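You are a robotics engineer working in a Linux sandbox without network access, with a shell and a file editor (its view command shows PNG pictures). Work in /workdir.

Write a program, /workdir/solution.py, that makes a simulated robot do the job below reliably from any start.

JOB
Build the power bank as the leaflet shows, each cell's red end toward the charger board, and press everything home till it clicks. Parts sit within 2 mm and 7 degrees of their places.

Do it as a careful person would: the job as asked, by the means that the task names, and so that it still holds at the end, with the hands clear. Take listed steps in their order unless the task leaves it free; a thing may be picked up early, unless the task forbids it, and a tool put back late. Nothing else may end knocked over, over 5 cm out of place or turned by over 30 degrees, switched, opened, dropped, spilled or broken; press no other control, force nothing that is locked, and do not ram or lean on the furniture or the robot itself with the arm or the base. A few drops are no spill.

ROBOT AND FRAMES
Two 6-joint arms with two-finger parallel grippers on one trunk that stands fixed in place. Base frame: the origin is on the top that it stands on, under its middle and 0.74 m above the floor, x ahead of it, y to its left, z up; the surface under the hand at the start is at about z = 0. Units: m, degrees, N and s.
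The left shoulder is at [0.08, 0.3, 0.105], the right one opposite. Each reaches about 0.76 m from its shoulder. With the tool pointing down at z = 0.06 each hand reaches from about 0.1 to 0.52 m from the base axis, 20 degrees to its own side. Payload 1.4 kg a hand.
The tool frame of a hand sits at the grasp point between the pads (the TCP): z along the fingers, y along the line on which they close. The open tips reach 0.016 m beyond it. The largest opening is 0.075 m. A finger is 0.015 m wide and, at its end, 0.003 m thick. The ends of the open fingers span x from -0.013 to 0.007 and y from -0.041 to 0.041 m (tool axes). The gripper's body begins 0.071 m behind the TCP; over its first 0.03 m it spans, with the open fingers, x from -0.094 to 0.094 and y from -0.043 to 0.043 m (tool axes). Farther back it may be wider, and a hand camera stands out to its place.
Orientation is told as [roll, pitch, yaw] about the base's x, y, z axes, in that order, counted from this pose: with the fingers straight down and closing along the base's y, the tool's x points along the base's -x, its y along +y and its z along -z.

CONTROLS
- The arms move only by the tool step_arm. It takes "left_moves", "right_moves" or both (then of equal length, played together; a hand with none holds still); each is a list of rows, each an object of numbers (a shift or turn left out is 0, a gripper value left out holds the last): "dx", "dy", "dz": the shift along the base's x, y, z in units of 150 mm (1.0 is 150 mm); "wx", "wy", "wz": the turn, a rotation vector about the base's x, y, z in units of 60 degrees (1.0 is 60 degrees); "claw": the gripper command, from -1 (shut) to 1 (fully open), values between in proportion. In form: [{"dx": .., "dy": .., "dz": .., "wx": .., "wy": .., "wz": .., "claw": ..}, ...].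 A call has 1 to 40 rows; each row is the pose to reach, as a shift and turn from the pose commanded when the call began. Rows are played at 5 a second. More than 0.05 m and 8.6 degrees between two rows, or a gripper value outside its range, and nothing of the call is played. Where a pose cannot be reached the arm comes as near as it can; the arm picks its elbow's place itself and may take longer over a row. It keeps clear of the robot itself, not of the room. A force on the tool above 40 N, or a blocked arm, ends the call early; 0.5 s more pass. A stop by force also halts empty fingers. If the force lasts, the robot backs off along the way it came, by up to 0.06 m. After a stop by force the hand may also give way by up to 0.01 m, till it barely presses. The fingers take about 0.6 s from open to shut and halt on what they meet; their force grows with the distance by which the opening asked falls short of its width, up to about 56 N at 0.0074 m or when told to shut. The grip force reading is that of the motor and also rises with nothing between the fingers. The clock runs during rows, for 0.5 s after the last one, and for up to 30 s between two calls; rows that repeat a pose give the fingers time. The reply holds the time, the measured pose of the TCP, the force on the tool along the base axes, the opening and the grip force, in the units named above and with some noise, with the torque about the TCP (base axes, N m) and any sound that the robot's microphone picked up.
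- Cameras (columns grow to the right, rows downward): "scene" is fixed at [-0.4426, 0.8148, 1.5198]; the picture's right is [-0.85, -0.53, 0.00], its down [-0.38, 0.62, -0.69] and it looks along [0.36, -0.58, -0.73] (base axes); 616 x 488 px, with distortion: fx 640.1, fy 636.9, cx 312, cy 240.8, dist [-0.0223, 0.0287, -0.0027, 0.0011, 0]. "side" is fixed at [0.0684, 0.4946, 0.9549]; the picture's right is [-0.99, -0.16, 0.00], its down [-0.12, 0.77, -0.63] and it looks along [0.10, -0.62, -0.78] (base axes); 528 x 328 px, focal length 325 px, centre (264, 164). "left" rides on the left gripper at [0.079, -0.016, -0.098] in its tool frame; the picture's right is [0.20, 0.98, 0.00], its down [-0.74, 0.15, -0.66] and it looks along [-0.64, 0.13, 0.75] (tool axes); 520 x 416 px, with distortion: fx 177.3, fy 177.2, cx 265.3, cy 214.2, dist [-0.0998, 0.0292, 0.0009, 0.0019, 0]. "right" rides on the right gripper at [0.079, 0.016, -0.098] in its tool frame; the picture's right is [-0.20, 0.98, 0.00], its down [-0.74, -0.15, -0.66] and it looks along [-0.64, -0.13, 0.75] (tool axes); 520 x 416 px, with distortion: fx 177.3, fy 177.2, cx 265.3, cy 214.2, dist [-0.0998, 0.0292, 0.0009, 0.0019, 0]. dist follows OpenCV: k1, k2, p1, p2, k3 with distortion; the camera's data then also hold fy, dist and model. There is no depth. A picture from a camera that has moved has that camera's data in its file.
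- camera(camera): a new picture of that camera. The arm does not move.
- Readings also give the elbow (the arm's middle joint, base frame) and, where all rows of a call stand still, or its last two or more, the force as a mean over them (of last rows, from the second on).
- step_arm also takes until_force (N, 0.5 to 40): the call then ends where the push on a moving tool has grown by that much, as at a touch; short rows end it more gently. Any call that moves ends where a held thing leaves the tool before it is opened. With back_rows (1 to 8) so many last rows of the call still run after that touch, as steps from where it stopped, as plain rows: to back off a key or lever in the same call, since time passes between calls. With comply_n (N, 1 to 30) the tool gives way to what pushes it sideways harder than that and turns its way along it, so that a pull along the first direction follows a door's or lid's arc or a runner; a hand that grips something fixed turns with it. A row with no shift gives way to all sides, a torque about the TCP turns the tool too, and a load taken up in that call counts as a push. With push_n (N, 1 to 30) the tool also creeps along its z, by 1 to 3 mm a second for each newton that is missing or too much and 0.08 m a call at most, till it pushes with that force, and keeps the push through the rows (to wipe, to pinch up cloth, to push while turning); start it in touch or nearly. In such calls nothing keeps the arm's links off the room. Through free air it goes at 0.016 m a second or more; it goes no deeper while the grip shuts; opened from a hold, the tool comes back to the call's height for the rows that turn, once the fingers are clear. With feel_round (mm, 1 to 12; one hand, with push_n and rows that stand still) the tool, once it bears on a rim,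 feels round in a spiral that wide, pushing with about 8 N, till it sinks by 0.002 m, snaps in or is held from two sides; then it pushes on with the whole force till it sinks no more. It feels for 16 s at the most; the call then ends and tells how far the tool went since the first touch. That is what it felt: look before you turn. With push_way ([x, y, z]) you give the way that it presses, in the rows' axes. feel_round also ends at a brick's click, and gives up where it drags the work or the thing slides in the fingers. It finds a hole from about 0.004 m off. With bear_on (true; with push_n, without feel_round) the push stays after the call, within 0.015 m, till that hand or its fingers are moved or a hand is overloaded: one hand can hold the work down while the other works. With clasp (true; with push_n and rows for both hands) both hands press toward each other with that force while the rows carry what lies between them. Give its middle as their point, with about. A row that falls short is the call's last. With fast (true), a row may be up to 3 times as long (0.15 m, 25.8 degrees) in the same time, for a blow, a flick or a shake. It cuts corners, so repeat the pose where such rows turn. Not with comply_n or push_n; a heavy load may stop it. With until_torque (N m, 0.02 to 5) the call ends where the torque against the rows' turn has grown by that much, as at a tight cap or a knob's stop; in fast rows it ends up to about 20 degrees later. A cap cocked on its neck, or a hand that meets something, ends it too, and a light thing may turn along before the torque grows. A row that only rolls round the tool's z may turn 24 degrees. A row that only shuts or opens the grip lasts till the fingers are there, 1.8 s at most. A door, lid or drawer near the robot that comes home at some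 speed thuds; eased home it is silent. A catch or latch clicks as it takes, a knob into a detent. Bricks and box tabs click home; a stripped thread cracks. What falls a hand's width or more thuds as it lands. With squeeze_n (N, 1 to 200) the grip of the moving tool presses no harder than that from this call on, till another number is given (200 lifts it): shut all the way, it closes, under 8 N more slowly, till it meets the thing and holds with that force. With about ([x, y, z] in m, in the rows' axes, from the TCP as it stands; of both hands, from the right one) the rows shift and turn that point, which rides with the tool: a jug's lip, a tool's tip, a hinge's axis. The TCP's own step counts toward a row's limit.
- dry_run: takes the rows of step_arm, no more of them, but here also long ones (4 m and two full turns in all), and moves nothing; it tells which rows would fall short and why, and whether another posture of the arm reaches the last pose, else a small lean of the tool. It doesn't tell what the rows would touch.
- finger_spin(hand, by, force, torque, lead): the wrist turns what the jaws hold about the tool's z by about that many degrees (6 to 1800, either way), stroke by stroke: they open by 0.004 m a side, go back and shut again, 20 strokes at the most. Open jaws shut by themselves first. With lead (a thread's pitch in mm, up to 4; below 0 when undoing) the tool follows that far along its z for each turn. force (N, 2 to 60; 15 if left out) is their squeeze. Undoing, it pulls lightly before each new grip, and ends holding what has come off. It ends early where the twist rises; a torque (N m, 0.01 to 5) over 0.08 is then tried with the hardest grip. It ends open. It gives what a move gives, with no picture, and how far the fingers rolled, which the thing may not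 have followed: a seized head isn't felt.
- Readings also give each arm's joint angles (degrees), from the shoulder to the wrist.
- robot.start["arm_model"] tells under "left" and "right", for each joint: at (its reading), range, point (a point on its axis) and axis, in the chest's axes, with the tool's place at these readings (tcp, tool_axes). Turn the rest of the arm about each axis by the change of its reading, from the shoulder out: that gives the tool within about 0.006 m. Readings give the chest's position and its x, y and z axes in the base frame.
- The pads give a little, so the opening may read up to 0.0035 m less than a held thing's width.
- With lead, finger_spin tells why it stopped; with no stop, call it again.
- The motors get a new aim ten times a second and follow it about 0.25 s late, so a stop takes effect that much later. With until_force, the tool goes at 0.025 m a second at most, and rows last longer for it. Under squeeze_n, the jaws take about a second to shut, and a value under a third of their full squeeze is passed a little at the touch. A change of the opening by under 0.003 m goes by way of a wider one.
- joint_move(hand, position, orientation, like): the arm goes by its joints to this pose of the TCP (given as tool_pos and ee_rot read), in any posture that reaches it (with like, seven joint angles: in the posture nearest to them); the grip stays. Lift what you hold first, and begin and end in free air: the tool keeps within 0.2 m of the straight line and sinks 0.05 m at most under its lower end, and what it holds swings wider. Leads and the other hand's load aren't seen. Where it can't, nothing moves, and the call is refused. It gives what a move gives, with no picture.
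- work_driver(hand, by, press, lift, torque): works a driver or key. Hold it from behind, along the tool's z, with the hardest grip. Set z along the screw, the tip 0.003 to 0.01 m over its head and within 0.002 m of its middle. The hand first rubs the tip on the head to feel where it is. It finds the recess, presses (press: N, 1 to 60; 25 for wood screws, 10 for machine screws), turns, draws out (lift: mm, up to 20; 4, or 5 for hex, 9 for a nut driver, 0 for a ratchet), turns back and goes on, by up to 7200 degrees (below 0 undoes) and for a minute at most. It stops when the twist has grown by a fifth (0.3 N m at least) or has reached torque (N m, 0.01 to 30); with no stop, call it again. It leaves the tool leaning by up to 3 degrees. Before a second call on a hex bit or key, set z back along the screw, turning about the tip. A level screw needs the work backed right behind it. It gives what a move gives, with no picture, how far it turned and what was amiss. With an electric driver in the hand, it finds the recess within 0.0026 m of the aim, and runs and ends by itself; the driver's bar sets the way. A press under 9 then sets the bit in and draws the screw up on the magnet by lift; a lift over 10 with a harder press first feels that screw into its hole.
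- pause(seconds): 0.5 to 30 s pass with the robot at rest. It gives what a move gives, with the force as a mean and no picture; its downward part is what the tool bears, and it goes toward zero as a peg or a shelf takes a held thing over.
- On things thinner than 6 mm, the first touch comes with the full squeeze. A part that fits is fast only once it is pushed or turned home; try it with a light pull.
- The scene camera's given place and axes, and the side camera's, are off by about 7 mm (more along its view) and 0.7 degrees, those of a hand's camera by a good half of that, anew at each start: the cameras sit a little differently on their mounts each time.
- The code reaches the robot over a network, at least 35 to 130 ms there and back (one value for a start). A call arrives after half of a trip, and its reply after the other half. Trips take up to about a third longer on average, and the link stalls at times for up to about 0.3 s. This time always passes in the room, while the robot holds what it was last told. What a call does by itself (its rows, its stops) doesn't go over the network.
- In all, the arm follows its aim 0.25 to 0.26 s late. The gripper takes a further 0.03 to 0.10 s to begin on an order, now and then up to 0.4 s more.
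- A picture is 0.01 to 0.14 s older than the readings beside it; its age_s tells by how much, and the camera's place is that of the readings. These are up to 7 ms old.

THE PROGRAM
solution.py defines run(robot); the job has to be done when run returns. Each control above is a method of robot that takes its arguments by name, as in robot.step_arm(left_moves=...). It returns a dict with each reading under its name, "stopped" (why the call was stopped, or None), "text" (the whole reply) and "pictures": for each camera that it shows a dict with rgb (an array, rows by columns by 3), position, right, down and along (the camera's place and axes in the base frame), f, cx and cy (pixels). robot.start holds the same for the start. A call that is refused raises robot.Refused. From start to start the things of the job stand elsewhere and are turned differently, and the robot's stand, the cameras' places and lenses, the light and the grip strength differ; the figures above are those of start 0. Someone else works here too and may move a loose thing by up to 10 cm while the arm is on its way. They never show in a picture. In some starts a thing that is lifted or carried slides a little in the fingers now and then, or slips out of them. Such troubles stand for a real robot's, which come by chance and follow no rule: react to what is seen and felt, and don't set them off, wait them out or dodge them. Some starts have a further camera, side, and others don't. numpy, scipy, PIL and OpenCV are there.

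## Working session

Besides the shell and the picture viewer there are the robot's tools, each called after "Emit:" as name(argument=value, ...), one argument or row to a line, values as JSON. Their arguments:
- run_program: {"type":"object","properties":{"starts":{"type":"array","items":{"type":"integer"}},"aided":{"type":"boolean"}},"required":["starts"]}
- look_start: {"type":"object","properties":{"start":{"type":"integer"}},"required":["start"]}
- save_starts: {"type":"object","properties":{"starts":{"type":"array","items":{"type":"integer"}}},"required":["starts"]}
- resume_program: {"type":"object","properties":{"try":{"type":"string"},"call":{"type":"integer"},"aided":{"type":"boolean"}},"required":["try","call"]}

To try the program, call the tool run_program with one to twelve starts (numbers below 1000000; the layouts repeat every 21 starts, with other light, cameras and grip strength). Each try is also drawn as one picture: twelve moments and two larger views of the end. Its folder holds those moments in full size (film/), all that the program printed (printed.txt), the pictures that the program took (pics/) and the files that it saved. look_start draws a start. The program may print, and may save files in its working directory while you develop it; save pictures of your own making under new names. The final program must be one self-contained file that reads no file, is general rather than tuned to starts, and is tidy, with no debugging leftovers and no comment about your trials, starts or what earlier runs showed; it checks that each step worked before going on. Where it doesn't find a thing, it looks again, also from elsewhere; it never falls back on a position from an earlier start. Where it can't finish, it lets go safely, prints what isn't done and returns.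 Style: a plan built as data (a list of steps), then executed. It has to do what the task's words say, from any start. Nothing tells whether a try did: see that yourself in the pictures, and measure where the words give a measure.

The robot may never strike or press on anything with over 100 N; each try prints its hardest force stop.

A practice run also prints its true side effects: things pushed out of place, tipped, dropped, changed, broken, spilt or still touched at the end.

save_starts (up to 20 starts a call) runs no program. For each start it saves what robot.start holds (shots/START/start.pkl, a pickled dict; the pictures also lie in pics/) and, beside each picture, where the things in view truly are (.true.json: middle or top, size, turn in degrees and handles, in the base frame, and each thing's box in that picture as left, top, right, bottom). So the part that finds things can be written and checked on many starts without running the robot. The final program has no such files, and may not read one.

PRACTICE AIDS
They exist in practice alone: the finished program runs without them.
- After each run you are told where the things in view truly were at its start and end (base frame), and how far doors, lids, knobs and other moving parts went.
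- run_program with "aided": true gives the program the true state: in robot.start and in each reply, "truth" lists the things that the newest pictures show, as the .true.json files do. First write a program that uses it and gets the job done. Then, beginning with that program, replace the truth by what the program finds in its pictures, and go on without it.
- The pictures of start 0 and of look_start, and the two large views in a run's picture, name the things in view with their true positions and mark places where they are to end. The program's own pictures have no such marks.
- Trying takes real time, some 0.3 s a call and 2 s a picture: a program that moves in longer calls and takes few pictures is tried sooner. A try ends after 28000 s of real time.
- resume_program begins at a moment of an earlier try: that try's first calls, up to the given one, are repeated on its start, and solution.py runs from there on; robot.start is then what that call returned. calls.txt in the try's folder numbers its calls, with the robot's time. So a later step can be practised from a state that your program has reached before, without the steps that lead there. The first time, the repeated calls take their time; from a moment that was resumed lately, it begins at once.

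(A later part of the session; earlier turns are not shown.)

```bash
cd /workdir; ls; wc -l src/*.py
```

```text
pics
runs
shots
solution.py
src
start0
w
   132 src/a_geom.py
   250 src/b_shapes.py
   262 src/c_vision.py
   226 src/d_arm.py
   131 src/e_kit.py
   119 src/f_room.py
   140 src/g_grips.py
   359 src/h_bench.py
   385 src/i_work.py
    48 src/j_plan.py
  2052 total
```

```bash
cd /workdir; cat src/a_geom.py src/b_shapes.py src/c_vision.py
```

```text
"""Builds the power bank with the right arm, guided by its hand camera.

Lengths are in mm and angles in degrees. A pose is a 4 x 4 matrix. The hand's frame is the
tool's, moved out to the middle between the fingertips. A part's frame lies in the middle of
its underside and has the shell's axes once the part is seated; the shell's x runs from the
board to the far end.
"""
import bisect
import contextlib
import functools
import itertools
from dataclasses import dataclass, field, replace

import cv2
import numpy as np
from scipy import ndimage
from scipy.spatial import ConvexHull
from scipy.spatial.transform import Rotation


class Trouble(Exception):
    """An attempt did not come off; the step may be tried again."""


class Unreachable(Trouble):
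    """The arm cannot get to a pose; it has not moved."""


class Missing(Trouble):
    """A search all over the table has failed."""


# ---------------------------------------------------------------- poses

def frame(origin=(0, 0, 0), turn=(0, 0, 0)):
    """The pose with this origin and this rotation vector."""
    pose = np.eye(4)
    pose[:3, :3] = cv2.Rodrigues(np.radians(np.array(turn, float)))[0]
    pose[:3, 3] = origin
    return pose


def from_axes(origin, x, y, z):
    u, _, v = np.linalg.svd(np.array([x, y, z], float).T)
    pose = frame(origin)
    pose[:3, :3] = u @ v
    return pose


def inverse(pose):
    out = np.eye(4)
    out[:3, :3] = pose[:3, :3].T
    out[:3, 3] = -pose[:3, :3].T @ pose[:3, 3]
    return out


def carry(pose, points):
    return np.asarray(points, float) @ pose[:3, :3].T + pose[:3, 3]


def nudged(pose, step):
    """The pose shifted by step[:3] and turned about its own origin by step[3:], in outer axes."""
    out = frame(turn=step[3:]) @ pose
    out[:3, 3] = pose[:3, 3] + step[:3]
    return out


def offset(pose, origin):
    """The step that takes origin to pose; undoes nudged."""
    turn = Rotation.from_matrix(pose[:3, :3] @ origin[:3, :3].T).as_rotvec(degrees=True)
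    return np.r_[pose[:3, 3] - origin[:3, 3], turn]


def raised(pose, height):
    return frame((0, 0, height)) @ pose


def levelled(pose, height=0):
    return frame((*pose[:2, 3], height), (0, 0, heading(pose[:3, 0])))


def laid_flat(pose):
    """The pose turned by the least angle so that one of its axes stands upright."""
    axis = pose[:3, np.abs(pose[2, :3]).argmax()]
    axis = axis * np.sign(axis[2])
    return nudged(pose, np.r_[0, 0, 0, angle_between(axis, UP) * unit(np.cross(axis, UP))])


def length(vectors):
    return np.linalg.norm(vectors, axis=-1)


def unit(vectors):
    vectors = np.asarray(vectors, float)
    return vectors / np.maximum(length(vectors), 1e-12)[..., None]


def heading(vector):
    return np.degrees(np.arctan2(vector[1], vector[0]))


def direction(angle):
    return np.array([np.cos(np.radians(angle)), np.sin(np.radians(angle)), 0])


def wrapped(angle):
    return (angle + 180) % 360 - 180


def angle_between(a, b):
    return np.degrees(np.arccos(np.clip(unit(a) @ unit(b), -1, 1)))


def first(items):
    return items[0]


def either_way(angles):
    return sorted({side * angle for angle in angles for side in (-1, 1)})


def spread(*deviations):
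    return np.diag(np.square(deviations, dtype=float))


UP = np.array([0, 0, 1.0])
DOWN = frame(turn=(0, 180, 0))
HALF_TURN = frame(turn=(0, 0, 180))
UPRIGHT, FALLEN = frame(), frame(turn=(0, 90, 0))
TIP = frame((0, 0, 16))


# ---------------------------------------------------------------- shapes

# For each colour, the mix of red, green and blue that rises at an edge into it.
TINTS = {
    'white': (1, 0, 0), 'black': (-0.6, -0.8, -0.6), 'green': (-0.8, 1, -0.4),
    'red': (1, -1, 0), 'orange': (0.8, -0.2, -0.6), 'yellow': (0.5, 0.3, -0.8),
    'blue': (-0.7, -0.5, 1.1), 'cyan': (-0.3, 0.4, 0.4), 'gap': (0.7, 0, -1.1),
    'silver': (0.5, 0, 0.5), 'circuit': (-1, 1.2, -0.5), 'peg': (0.5, -1.5, 0), 'plus': (1, -1, 0),
}
COLOURS, TINT_TABLE = list(TINTS), np.array(list(TINTS.values()))


@dataclass
class Edges:
    """Points on edges, each with the way along the edge, the way into its colour, and that colour."""
    points: np.ndarray
    along: np.ndarray
    inward: np.ndarray
    colours: np.ndarray

    def __getitem__(self, chosen):
        return Edges(*(column[chosen] for column in vars(self).values()))

    def __len__(self):
        return len(self.points)

    @staticmethod
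    def joined(pieces):
        return Edges(*(np.concatenate(column) for column in zip(*(vars(p).values() for p in pieces))))


def line(a, b, inward, colour, step=2.0):
    a, b = np.array(a, float), np.array(b, float)
    count = max(1, round(length(b - a) / step))
    points = a + (np.arange(count)[:, None] + 0.5) / count * (b - a)
    return Edges(points, *(np.array([row] * count) for row in (unit(b - a), unit(inward), COLOURS.index(colour))))


def rectangle(x, y, z, colour, step=1.5):
    corners = np.array([(x[0], y[0], z), (x[1], y[0], z), (x[1], y[1], z), (x[0], y[1], z)], float)
    return [line(a + 0.1 * (b - a), b - 0.1 * (b - a), np.cross(UP, b - a), colour, step)
            for a, b in zip(corners, np.roll(corners, -1, 0))]


class Solid:
    """A convex body. Its outline serves to fit poses if it has a colour, or one to stand out against."""

    def __init__(self, points, colour=None, against=None, step=2.0):
        hull = ConvexHull(np.array(points, float))
        self.corners, self.colour = hull.points[hull.vertices], colour
        self.planes = np.unique(hull.equations.round(5) + 0.0, axis=0)
        self.middle = self.corners.mean(0)
        self.radius = length(self.corners - self.middle).max()
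        self.edges = None
        if colour or against:
            touches = np.abs(self.corners @ self.planes[:, :3].T + self.planes[:, 3]) < 0.003
            pieces, faces = [], []
            for i, j in itertools.combinations(range(len(self.corners)), 2):
                normals = self.planes[touches[i] & touches[j], :3]
                if len(normals) == 2:
                    inward = normals.sum(0) * (1 if against else -1)
                    pieces.append(line(self.corners[i], self.corners[j], inward, colour or against, step))
                    faces += [normals] * len(pieces[-1])
            self.edges, self.faces = Edges.joined(pieces), np.array(faces)

    def outline(self, eye):
        facing = np.einsum('nij,nj->ni', self.faces, eye - self.edges.points) > 0
        return self.edges[facing[:, 0] != facing[:, 1]]

    def distance(self, points):
        return (points @ self.planes[:, :3].T + self.planes[:, 3]).max(-1)

    def crossing(self, eye, points, margin=0.0):
        """How far before each point the ray from the eye enters the body (nan: it does not)."""
        rays = points - eye
        rate = unit(rays) @ self.planes[:, :3].T
        reach = (margin - self.planes[:, 3] - self.planes[:, :3] @ eye) / np.where(rate == 0, 1e-9, rate)
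        enter = np.where(rate < 0, reach, 0).max(1)
        leave = np.where(rate >= 0, reach, np.inf).min(1)
        return np.where(leave > enter, length(rays) - enter, np.nan)


def box(x, y, z, colour=None, **options):
    return Solid(list(itertools.product(x, y, z)), colour, **options)


def rod(a, b, radius, colour=None, sides=20, **options):
    a, b = np.array(a, float), np.array(b, float)
    across = np.linalg.svd((b - a)[None])[2][1:]
    ring = np.array([direction(360 * k / sides)[:2] for k in range(sides)]) @ across
    ring *= 2 * radius / (1 + np.cos(np.pi / sides))
    return Solid(np.vstack([a + ring, b + ring]), colour, **options)


def slab(x, y, z, rounding, colour, **options):
    """A plate with rounded corners that reaches x and y to either side."""
    arc = [rounding * (direction(a)[:2] - 1) + (x, y) for a in (0, 45, 90)]
    return Solid([(u * p[0], v * p[1], h) for p in arc for u in (-1, 1) for v in (-1, 1) for h in z],
                 colour, **options)


class Shape:
    """Solids, with marks: edges on their upper faces, and on the sides that look along x."""

    def __init__(self, solids, marks=(), sides=()):
        self.solids, self.marks, self.sides = solids, list(marks), list(sides)
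        self.corners = np.vstack([s.corners for s in solids])
        self.middle = (self.corners.min(0) + self.corners.max(0)) / 2
        self.radius = length(self.corners - self.middle).max()

    def edges(self, eye):
        """The edges that can be seen from the eye, which is given in the shape's frame."""
        pieces = [m[m.points[:, 2] < eye[2]] for m in self.marks]
        pieces += [m[np.sign(m.points[:, 0]) * unit(eye - m.points)[:, 0] > 0.25] for m in self.sides]
        for solid in self.solids:
            if solid.edges is not None:
                outline = solid.outline(eye)
                beside = outline.points - 0.4 * outline.inward
                for other in self.solids:
                    if other is not solid and solid.colour and other.colour == solid.colour:
                        free = np.isnan(other.crossing(eye, beside))
                        outline, beside = outline[free], beside[free]
                pieces.append(outline)
        edges = Edges.joined(pieces)
        return edges[~self.hides(eye, edges.points, -0.15)]

    def hides(self, eye, points, margin):
        hidden = np.zeros(len(points), bool)
        for solid in self.solids:
            hidden |= solid.crossing(eye, points, margin) > 0
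        return hidden

    def distance(self, points):
        return np.min([solid.distance(points) for solid in self.solids], 0)


def finger_points(side, opening):
    """A finger's front and back corners, inside and outside, at its tip, its knee and its root."""
    levels = ((0, 7, -6.9, 0, 2.8), (-26.7, 6.9, -29, 1.3, 7.7), (-51, 7.1, -49.6, 2.5, 17.7))
    return np.array([[(x, side * (opening / 2 + y), z) for x in (front, back) for y in (inner, outer)]
                     for z, front, back, inner, outer in levels])


def finger_edges(opening):
    """The fingers' outline as the hand camera sees it, when nearly shut or fully open."""
    pieces = []
    for side in (-1, 1):
        tip, knee, root = finger_points(side, opening)
        inner = 2 if side < 0 or opening > 55 else 0
        for a, b, start, end, inward, step in (
                (tip[1], knee[1], 0.15, 0.85, (0, -side, 0), 2), (knee[1], root[1], 0.1, 1, (0, -side, 0), 2),
                (tip[0], tip[1], 0.35, 0.65, (-1, 0, 0), 0.2), (tip[inner], root[inner], 0.1, 0.8, (0, side, 0), 3)):
            pieces.append(line(a + start * (b - a), a + end * (b - a), inward, 'black', step))
    return Edges.joined(pieces)


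def finger_skin(side):
    """Points all over a finger of the shut hand, a little longer and thicker than it looks."""
    corners = finger_points(side, 0)
    corners[:, 1::2, 1] += 0.7 * side
    rings = [np.array([np.interp(depth, -corners[:, 0, 2], column) for column in corners.reshape(3, 12).T]).reshape(4, 3)
             for depth in np.r_[0:12:1.5, 12:52:3]]
    return np.vstack([np.linspace(ring[k], ring[k + 2], int(length(ring[k + 2] - ring[k]) / 2.5) + 2)
                      for ring in rings for k in (0, 1)]) + (0, 0, 1.8)


SKIN = {side: finger_skin(side) for side in (-1, 1)}
FINGERS = {side: Shape([Solid(finger_points(side, 0)[k:k + 2].reshape(-1, 3)) for k in (0, 1)])
           for side in (-1, 1)}
GRIPPER = Shape([box((-70, 8), (-62, 62), (-130, -51))])


PLUS_SIGNS = np.array([(x, y, 3.9) for x in (-47, 23.2) for y in (-22.05, 0, 22.05)])


def shell_shape():
    solids = [box((-89, 89), (-34, 34), (0, 3.9)),
              box((-60.5, -58.5), (-32, 32), (0, 15.8))]
    marks = []
    for s in (-1, 1):
        solids += [box((-53, 81), (9.9 * s, 12.1 * s), (0, 10.7)), box((-89, 89), (32 * s, 34 * s), (0, 24)),
                   box((87 * s, 89 * s), (-34, 34), (0, 24))]
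        for edge, inward in ((0, -s), (2, s)):
            marks.append(line((s * (89 - edge), -29, 24), (s * (89 - edge), 29, 24), (inward, 0, 0), 'white'))
            marks += [line((a, s * (34 - edge), 24), (b, s * (34 - edge), 24), (0, inward, 0), 'white', 2.5)
                      for a, b in ((-84, -31), (-11, 39), (59, 84))]
        marks.append(line((s - 59.5, -28, 15.8), (s - 59.5, 28, 15.8), (-s, 0, 0), 'white', 3.5))
        for middle, arm in itertools.product(PLUS_SIGNS, map(direction, range(0, 360, 90))):
            side = s * np.cross(UP, arm)
            marks.append(line(middle + 1.5 * arm + 0.6 * side, middle + 2.5 * arm + 0.6 * side, -side, 'plus'))
    return Shape(solids, marks)


def board_shape():
    sockets = [((-11.3, 2.1), (14.45, 27.3)), ((-11.3, 2.1), (-27.3, -14.45))]
    solids = [box((-11.6, 11.6), (-30, 30), (0, 1.6), 'circuit'),
              rod((5.35, -11.35, 1.6), (5.35, -11.35, 8), 1.6, 'peg', 8, step=1.2)]
    solids += [box(x, y, (1.6, 7.3)) for x, y in sockets]
    for s in (-1, 1):
        solids += [box((7.35 * s, 8.3 * s), (-6.8, 12.8), (1.6, 3.1), 'peg'),
                   box((-7.8, 7.8), (3 + 9.3 * s, 3 + 10.3 * s), (1.6, 3.1), 'peg')]
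    return Shape(solids, [edge for x, y in sockets for edge in rectangle(x, y, 7.3, 'silver', 2.5)])


def display_shape():
    bars = [rectangle((-4.55, 4.55), (y - 1.15, y + 1.15), 15.2, 'cyan') for y in (-5.45, -1.82, 1.82, 5.45)]
    return Shape([box((-7, 7), (-9, 9), (0, 15.2), 'black', step=1.2)], sum(bars, []))


def strip_shape(colour):
    brows = [line((1.5 * s, -30, 17), (1.5 * s, 30, 17), UP, colour, 3) for s in (-1, 1) if colour != 'black']
    return Shape([box((-1.5, 1.5), (-31, 31), (0, 17), colour)], sides=brows)


def black_faces():
    """The black strip's dark faces with their light contacts; the rest of it is as grey as its tray."""
    marks = []
    for x, s in itertools.product((-1.5, 1.5), (-1, 1)):
        marks += [line((x, s, 17), (x, 30 * s, 17), -UP, 'black', 3), line((x, 13 * s, 0), (x, 30 * s, 0), UP, 'black', 3),
                  line((x, 31 * s, 2), (x, 31 * s, 15), (0, -s, 0), 'black', 2.5)]
        marks += [line((x, 6 * s, 8.7 + 1.6 * up), (x, 16 * s, 8.7 + 1.6 * up), up * UP, 'black', 2.5) for up in (-1, 1)]
        for y, angles in ((0, (45, 75)), (22.1, (0, 30, 60, 90, 120, 140))):
            for angle in either_way(angles):
                out = np.roll(direction(angle), 1) * (1, s, 1)
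                point, along = np.array((1.2 * x, y * s, 8.7)) + 5 * out, np.cross(out, (1, 0, 0))
                marks.append(line(point - along, point + along, out, 'black'))
    return Shape([box((-1.5, 1.5), (-31, 31), (0, 17))], sides=marks)


def strap_shape():
    wedges = [Solid([(x, y + w * s, z) for x in (-7, 7) for s in (-1, 1) for w, z in ((1.5, 0), (4.7, 4.4))], 'orange')
              for y in (-11, 11)]
    return Shape([box((-7, 7), (-34, 34), (4.4, 6), 'orange')] + wedges)


def lid_shape():
    return Shape([slab(89, 34, (3, 5.4), 4.3, 'blue', step=3), box((-86.5, 86.5), (-31.5, 31.5), (1, 3))],
                 rectangle((-81.5, -65.7), (-6.8, 12.4), 5.4, 'gap'))


SHAPES = {
    'shell': shell_shape(), 'board': board_shape(), 'display': display_shape(),
    'strap': strap_shape(), 'lid': lid_shape(),
    'cap': Shape([rod((0, 0, 0), (0, 0, 15), 4, 'blue')]),
    'cell': Shape([rod((-22.5, 0, 0), (32.6, 0, 0), 8.9, 'green'), rod((-31.7, 0, 0), (-22.5, 0, 0), 9, 'red')]),
    'red strip': strip_shape('red'), 'yellow strip': strip_shape('yellow'), 'black strip': strip_shape('black'),
}
LOOKS = {**SHAPES, 'black strip': black_faces()}


# ---------------------------------------------------------------- pictures

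# For each colour, its first and last hue, its least and most saturation, and its least value.
HUES = {
    'red': (-15, 16, 0.42, 1, 0.15), 'orange': (16, 36, 0.45, 1, 0.2), 'yellow': (36, 62, 0.45, 1, 0.2),
    'green': (105, 170, 0.38, 1, 0.1), 'circuit': (95, 175, 0.13, 1, 0.1), 'cyan': (172, 210, 0.22, 1, 0.33),
    'blue': (206, 240, 0.28, 1, 0.15), 'table': (90, 168, 0.09, 0.33, 0.25),
}


class Lens:
    def __init__(self, picture):
        self.focal = np.array([picture['f'], picture.get('fy', picture['f'])])
        self.centre = np.array([picture['cx'], picture['cy']]) - 0.5
        self.bend = picture.get('dist', (0, 0, 0, 0, 0))
        self.size = np.array(picture['rgb'].shape[1::-1])

    def bent(self, flat):
        k1, k2, p1, p2, k3 = self.bend
        x, y = flat[..., 0], flat[..., 1]
        r = x * x + y * y
        gain = 1 + r * (k1 + r * (k2 + r * k3))
        return np.stack([x * gain + 2 * p1 * x * y + p2 * (r + 2 * x * x),
                         y * gain + 2 * p2 * x * y + p1 * (r + 2 * y * y)], -1)

    def pixels(self, points):
        return self.bent(points[..., :2] / np.maximum(points[..., 2:], 1)) * self.focal + self.centre

    def rays(self, pixels):
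        flat = wanted = (np.asarray(pixels, float) - self.centre) / self.focal
        for _ in range(20):
            flat = flat + 0.6 * (wanted - self.bent(flat))
        return np.concatenate([flat, np.ones_like(flat[..., :1])], -1)

    def holds(self, pixels, border=4):
        return ((pixels > border) & (pixels < self.size - 1 - border)).all(-1)


def sample(image, pixels, way=cv2.INTER_CUBIC):
    flat = np.clip(pixels.reshape(-1, 2), -9, 9999).astype(np.float32)
    rows = np.vstack([flat, np.zeros((512 - len(flat) % 512, 2), np.float32)]).reshape(-1, 512, 2)
    values = cv2.remap(image, rows, None, way, borderMode=cv2.BORDER_REPLICATE)
    return values.reshape(-1, *image.shape[2:])[:len(flat)].reshape(pixels.shape[:-1] + image.shape[2:])


@dataclass
class Fit:
    """A pose found in a picture, with the share of the edges in view that bear it out."""
    pose: np.ndarray
    doubt: np.ndarray
    support: float = 0.0
    seen: float = 0.0


def blended(a, b):
    """The pose that best agrees with two fits."""
    gain = a.doubt @ np.linalg.inv(a.doubt + b.doubt)
    return Fit(nudged(a.pose, gain @ offset(b.pose, a.pose)), a.doubt - gain @ a.doubt, b.support, b.seen)


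class View:
    """A picture of the hand camera, with the hand's pose and opening when it was taken."""

    def __init__(self, rgb, lens, joints, hand, mount, opening):
        self.rgb, self.lens, self.joints, self.opening = rgb, lens, joints, opening
        self.hand, self.mount = hand, mount

    @property
    def camera(self):
        return self.hand @ self.mount

    def mask(self, colour):
        hue, saturation, value = hsv_of(self)
        if colour in ('white', 'silver'):
            return (value > 0.36) & (saturation < 0.2) & ((np.abs(hue - 190) > 110) | (saturation < 0.06))
        if colour == 'black':
            return (value < 0.3) & (saturation < 0.3)
        if colour == 'shade':
            return (value < 0.62 * cv2.morphologyEx(value, cv2.MORPH_CLOSE, np.ones((17, 17)))) & (value < 0.25)
        low, high, palest, fullest, darkest = HUES[colour]
        return ((hue - low) % 360 < high - low) & (saturation > palest) & (saturation <= fullest) & (value > darkest)

    def shows_table(self, points):
        """1 for the points that show the bare table, 0 for those that do not, nan for those out of sight."""
        shown = sample(self.mask('table').astype(np.uint8), self.pixels(points), cv2.INTER_NEAREST)
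        return np.where(self.in_sight(points), shown, np.nan)

    def greenness(self, points):
        """How green the points look; nan for those that are dark, gaudy or out of sight."""
        red, green, blue = sample(self.rgb, self.pixels(points)).T
        share = 1 - (red + blue) / 2 / np.maximum(green, 1)
        return np.where(self.in_sight(points) & (green > 70) & (np.abs(share - 0.1) < 0.2), share, np.nan)

    def patches(self, colour, height):
        """The patches of a colour as rectangles on a level: middle, length, width and heading."""
        mask = cv2.morphologyEx(self.mask(colour).astype(np.uint8), cv2.MORPH_CLOSE, np.ones((3, 3), np.uint8))
        for contour in cv2.findContours(mask, cv2.RETR_EXTERNAL, cv2.CHAIN_APPROX_NONE)[0]:
            if cv2.contourArea(contour) >= 6:
                points = self.on_level(contour[::len(contour) // 40 + 1, 0], height)
                if length(points - self.camera[:3, 3]).max() < 520:
                    middle, (a, b), angle = cv2.minAreaRect(points[:, :2].astype(np.float32))
                    yield np.r_[middle, height], max(a, b), min(a, b), angle + 90 * (b > a)

    def tint_at(self, points, colour):
        return sample(self.rgb, self.pixels(points)) @ TINTS[colour]

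    def pixels(self, points):
        return self.lens.pixels(carry(inverse(self.camera), points))

    def on_level(self, pixels, height):
        """Where the rays through these pixels meet the level plane at that height."""
        rays, eye = self.lens.rays(pixels) @ self.camera[:3, :3].T, self.camera[:3, 3]
        return eye + rays * ((height - eye[2]) / np.minimum(rays[..., 2], -1e-3))[..., None]

    def in_sight(self, points, others=()):
        """Which points are in the picture and hidden neither by the hand nor by the other shapes."""
        eye, clear = self.camera[:3, 3], self.lens.holds(self.pixels(points))
        hand = [(FINGERS[s], self.hand @ frame((0, s * self.opening / 2, 0))) for s in (-1, 1)]
        for shape, pose in hand + [(GRIPPER, self.hand)] + list(others):
            middle = carry(pose, shape.middle) - eye
            near = clear & (length(np.cross(unit(points - eye), middle)) < shape.radius + 2)
            if near.any():
                back = inverse(pose)
                clear[near] = ~shape.hides(carry(back, eye), carry(back, points[near]), 0.7)
        return clear

    def edges(self, shape, pose, others=()):
        """The shape's edges in sight, and which share of those that face the camera they are."""
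        edges = shape.edges(carry(inverse(pose), self.camera[:3, 3]))
        clear = self.in_sight(carry(pose, edges.points), others)
        return edges[clear], clear.sum() / max(len(edges), 1)

    def traced(self, edges, pose):
        """The edges' pixels, and there the ways along them and into their colour."""
        lay = inverse(self.camera) @ pose
        pixels, ahead, inside = (self.lens.pixels(carry(lay, edges.points + 0.05 * way))
                                 for way in (0, edges.along, edges.inward))
        along = unit(ahead - pixels)
        across = along[:, ::-1] * (1, -1)
        return pixels, along, across * np.sign((across * (inside - pixels)).sum(1))[:, None]

    def misses(self, edges, pose, reach):
        """How many pixels off the picture shows each edge, how surely, and how a step would move it."""
        pixels, along, across = self.traced(edges, pose)
        steps = np.arange(-reach - 1, reach + 1.1, 0.5)
        grid = (pixels[:, None, None] + steps[:, None, None] * across[:, None, None] +
                np.array([-0.8, 0, 0.8])[:, None] * along[:, None, None])
        profile = np.einsum('nstc,nc->ns', sample(self.rgb, grid), TINT_TABLE[edges.colours]) / 3
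        rise, steps = profile[:, 2:] - profile[:, :-2], steps[2:-2]
        before, here, after = rise[:, :-2], rise[:, 1:-1], rise[:, 2:]
        merit = np.where((here >= before) & (here > after), np.minimum(here, 30), 0)
        best = np.arange(len(edges)), (merit * np.exp(-0.8 * (steps / reach) ** 2)).argmax(1)
        vertex = (before - after)[best] / np.minimum((before - 2 * here + after)[best], -1e-6)
        points, back = carry(pose, edges.points), inverse(self.camera)
        moves = np.stack([((self.lens.pixels(carry(back, points + 0.01 * axis)) - pixels) * across).sum(1)
                          for axis in np.eye(3)], 1) / 0.01
        turns = np.radians(np.cross(points - pose[:3, 3], moves))
        return (steps[best[1]] + np.clip(vertex, -2, 2) / 4, np.clip(merit[best] / 8 - 0.3, 0, 1),
                np.hstack([moves, turns]), edges.colours)

    def fit(self, shape, guess, doubt, others=(), start=None, reach=4):
        """The shape's pose in this picture; doubt is the covariance of the guess."""
        pose = guess if start is None else start
        for turn, reach in enumerate((reach, reach, (reach + 2) // 2, 2, 2, 2)):
            if turn % 2 == 0:
                edges, seen = self.edges(shape, pose, others)
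            if len(edges) < 8:
                return Fit(guess, doubt)
            step, cover, agree = settle_edges([self.misses(edges, pose, reach)], offset(guess, pose), doubt, reach)
            pose = nudged(pose, step)
        return Fit(pose, cover, agree, seen)

    def loosened(self, fit, slack):
        """The fit with more doubt: the slack, and its distance, which a single picture tells poorly."""
        ray = np.r_[fit.pose[:3, 3] - self.camera[:3, 3], 0, 0, 0] / 30
        return Fit(fit.pose, fit.doubt + slack + np.outer(ray, ray), fit.support, fit.seen)

    def likeness(self, shape, pose, others=()):
        """The least share, over the shape's colours, of its edges that have their colour inside them."""
        edges, _ = self.edges(shape, pose, others)
        if len(edges) < 8:
            return 0
        pixels, _, across = self.traced(edges, pose)
        shares = [1]
        for index in np.unique(edges.colours):
            mine = edges.colours == index
            if COLOURS[index] in (*HUES, 'black') and mine.sum() >= 6:
                mask = self.mask(COLOURS[index]).astype(np.uint8)
                inside = [sample(mask, pixels[mine] + k * across[mine], cv2.INTER_NEAREST) for k in (1, 2, 3)]
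                shares.append(np.max(inside, 0).mean())
        return min(shares)

    def search(self, shape, poses, span, others=(), keep=3, step=1.5):
        """Those of the poses, each shifted on its level by up to span, that suit the picture best."""
        found = []
        for pose in poses:
            edges, seen = self.edges(shape, pose, others)
            if len(edges) < 8:
                continue
            edges = edges[::len(edges) // 70 + 1]
            pixels, _, across = self.traced(edges, pose)
            points = carry(pose, edges.points)
            rates = np.array([self.pixels(points + axis) - pixels for axis in np.eye(3)[:2]])
            axes = [np.linspace(-span, span, 2 * int(min(span * np.median(length(r)) / step, 24)) + 3) for r in rates]
            shifts = np.stack(np.meshgrid(*axes), -1).reshape(-1, 2)
            spots = np.rint(pixels + np.tensordot(shifts, rates, 1)).astype(int)
            u, v = np.clip(spots, 0, self.lens.size - 1).transpose(2, 0, 1)
            mix = (across[:, :, None] * TINT_TABLE[edges.colours][:, None]).reshape(-1, 6).astype(np.float32)
            rise = np.einsum('snc,nc->sn', slopes_of(self)[v, u], mix)
            merit = np.clip(rise / 7, -0.3, 1).mean(1) * min(1, 0.5 + seen)
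            found.append((merit.max(), frame((*shifts[merit.argmax()], 0)) @ pose))
        return [pose for _, pose in sorted(found, key=lambda f: -f[0])[:keep]]


@functools.lru_cache(4)
def hsv_of(view):
    return cv2.split(cv2.cvtColor(cv2.GaussianBlur(view.rgb, (0, 0), 0.6) / 255, cv2.COLOR_RGB2HSV))


@functools.lru_cache(2)
def slopes_of(view):
    soft = cv2.GaussianBlur(view.rgb, (0, 0), 1.0)
    return np.dstack([cv2.Sobel(soft, cv2.CV_32F, *way) / 8 for way in ((1, 0), (0, 1))])


def settle_edges(measures, pull, doubt, reach):
    """The step that best meets the measured edges and the guess, its covariance, and the share met."""
    miss, sure, slope, colours = (np.concatenate(column) for column in zip(*measures))
    blurs = colours[:, None] == np.unique(colours)
    slope, pull = np.c_[slope, blurs], np.r_[pull, np.zeros(blurs.shape[1])]
    prior = np.eye(len(pull)) / 0.3 ** 2
    prior[:6, :6] = np.linalg.inv(doubt)
    worth = min(1, 40 / len(miss)) / 0.3 ** 2
    step = np.zeros(len(pull))
    for width in reach * np.array([1, 0.6, 0.4, 0.3]):
        weight = worth * sure / (1 + ((miss - slope @ step) / width) ** 2) ** 2
        cover = np.linalg.inv(slope.T @ (slope * weight[:, None]) + prior)
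        step = cover @ (slope.T @ (weight * miss) + prior @ pull)
    agree = (np.abs(miss - slope @ step) < 0.8) & (sure > 0.3)
    return step[:6], cover[:6, :6], agree.mean()


def find_mount(views, given):
    """The camera's true pose in the hand's frame, from the outline of the fingers in the views."""
    alike = [View(v.rgb, v.lens, v.joints, np.eye(4), given, v.opening) for v in views]
    edges = [finger_edges(v.opening) for v in views]
    open_views = [v for v in alike if v.opening > 70]
    bright = cv2.GaussianBlur(np.percentile([v.rgb.mean(2) for v in open_views], 80, 0).astype(np.float32), (0, 0), 1)
    outline = finger_edges(75)

    def contrast(shift):
        pixels, _, across = open_views[0].traced(outline, frame(shift))
        return np.minimum(sample(bright, pixels - 1.5 * across) - sample(bright, pixels + 1.5 * across), 50).mean()

    pose = frame(max(itertools.product(range(-12, 13, 2), range(-10, 11, 2), range(-12, 13, 4)), key=contrast))
    for reach in (5, 4, 3, 2, 2, 2):
        measures = [v.misses(e, pose, reach) for v, e in zip(alike, edges)]
        step, _, _ = settle_edges(measures, offset(np.eye(4), pose), spread(5, 5, 5, 0.3, 0.3, 0.3), reach)
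        pose = nudged(pose, step)
    return inverse(pose) @ given
```

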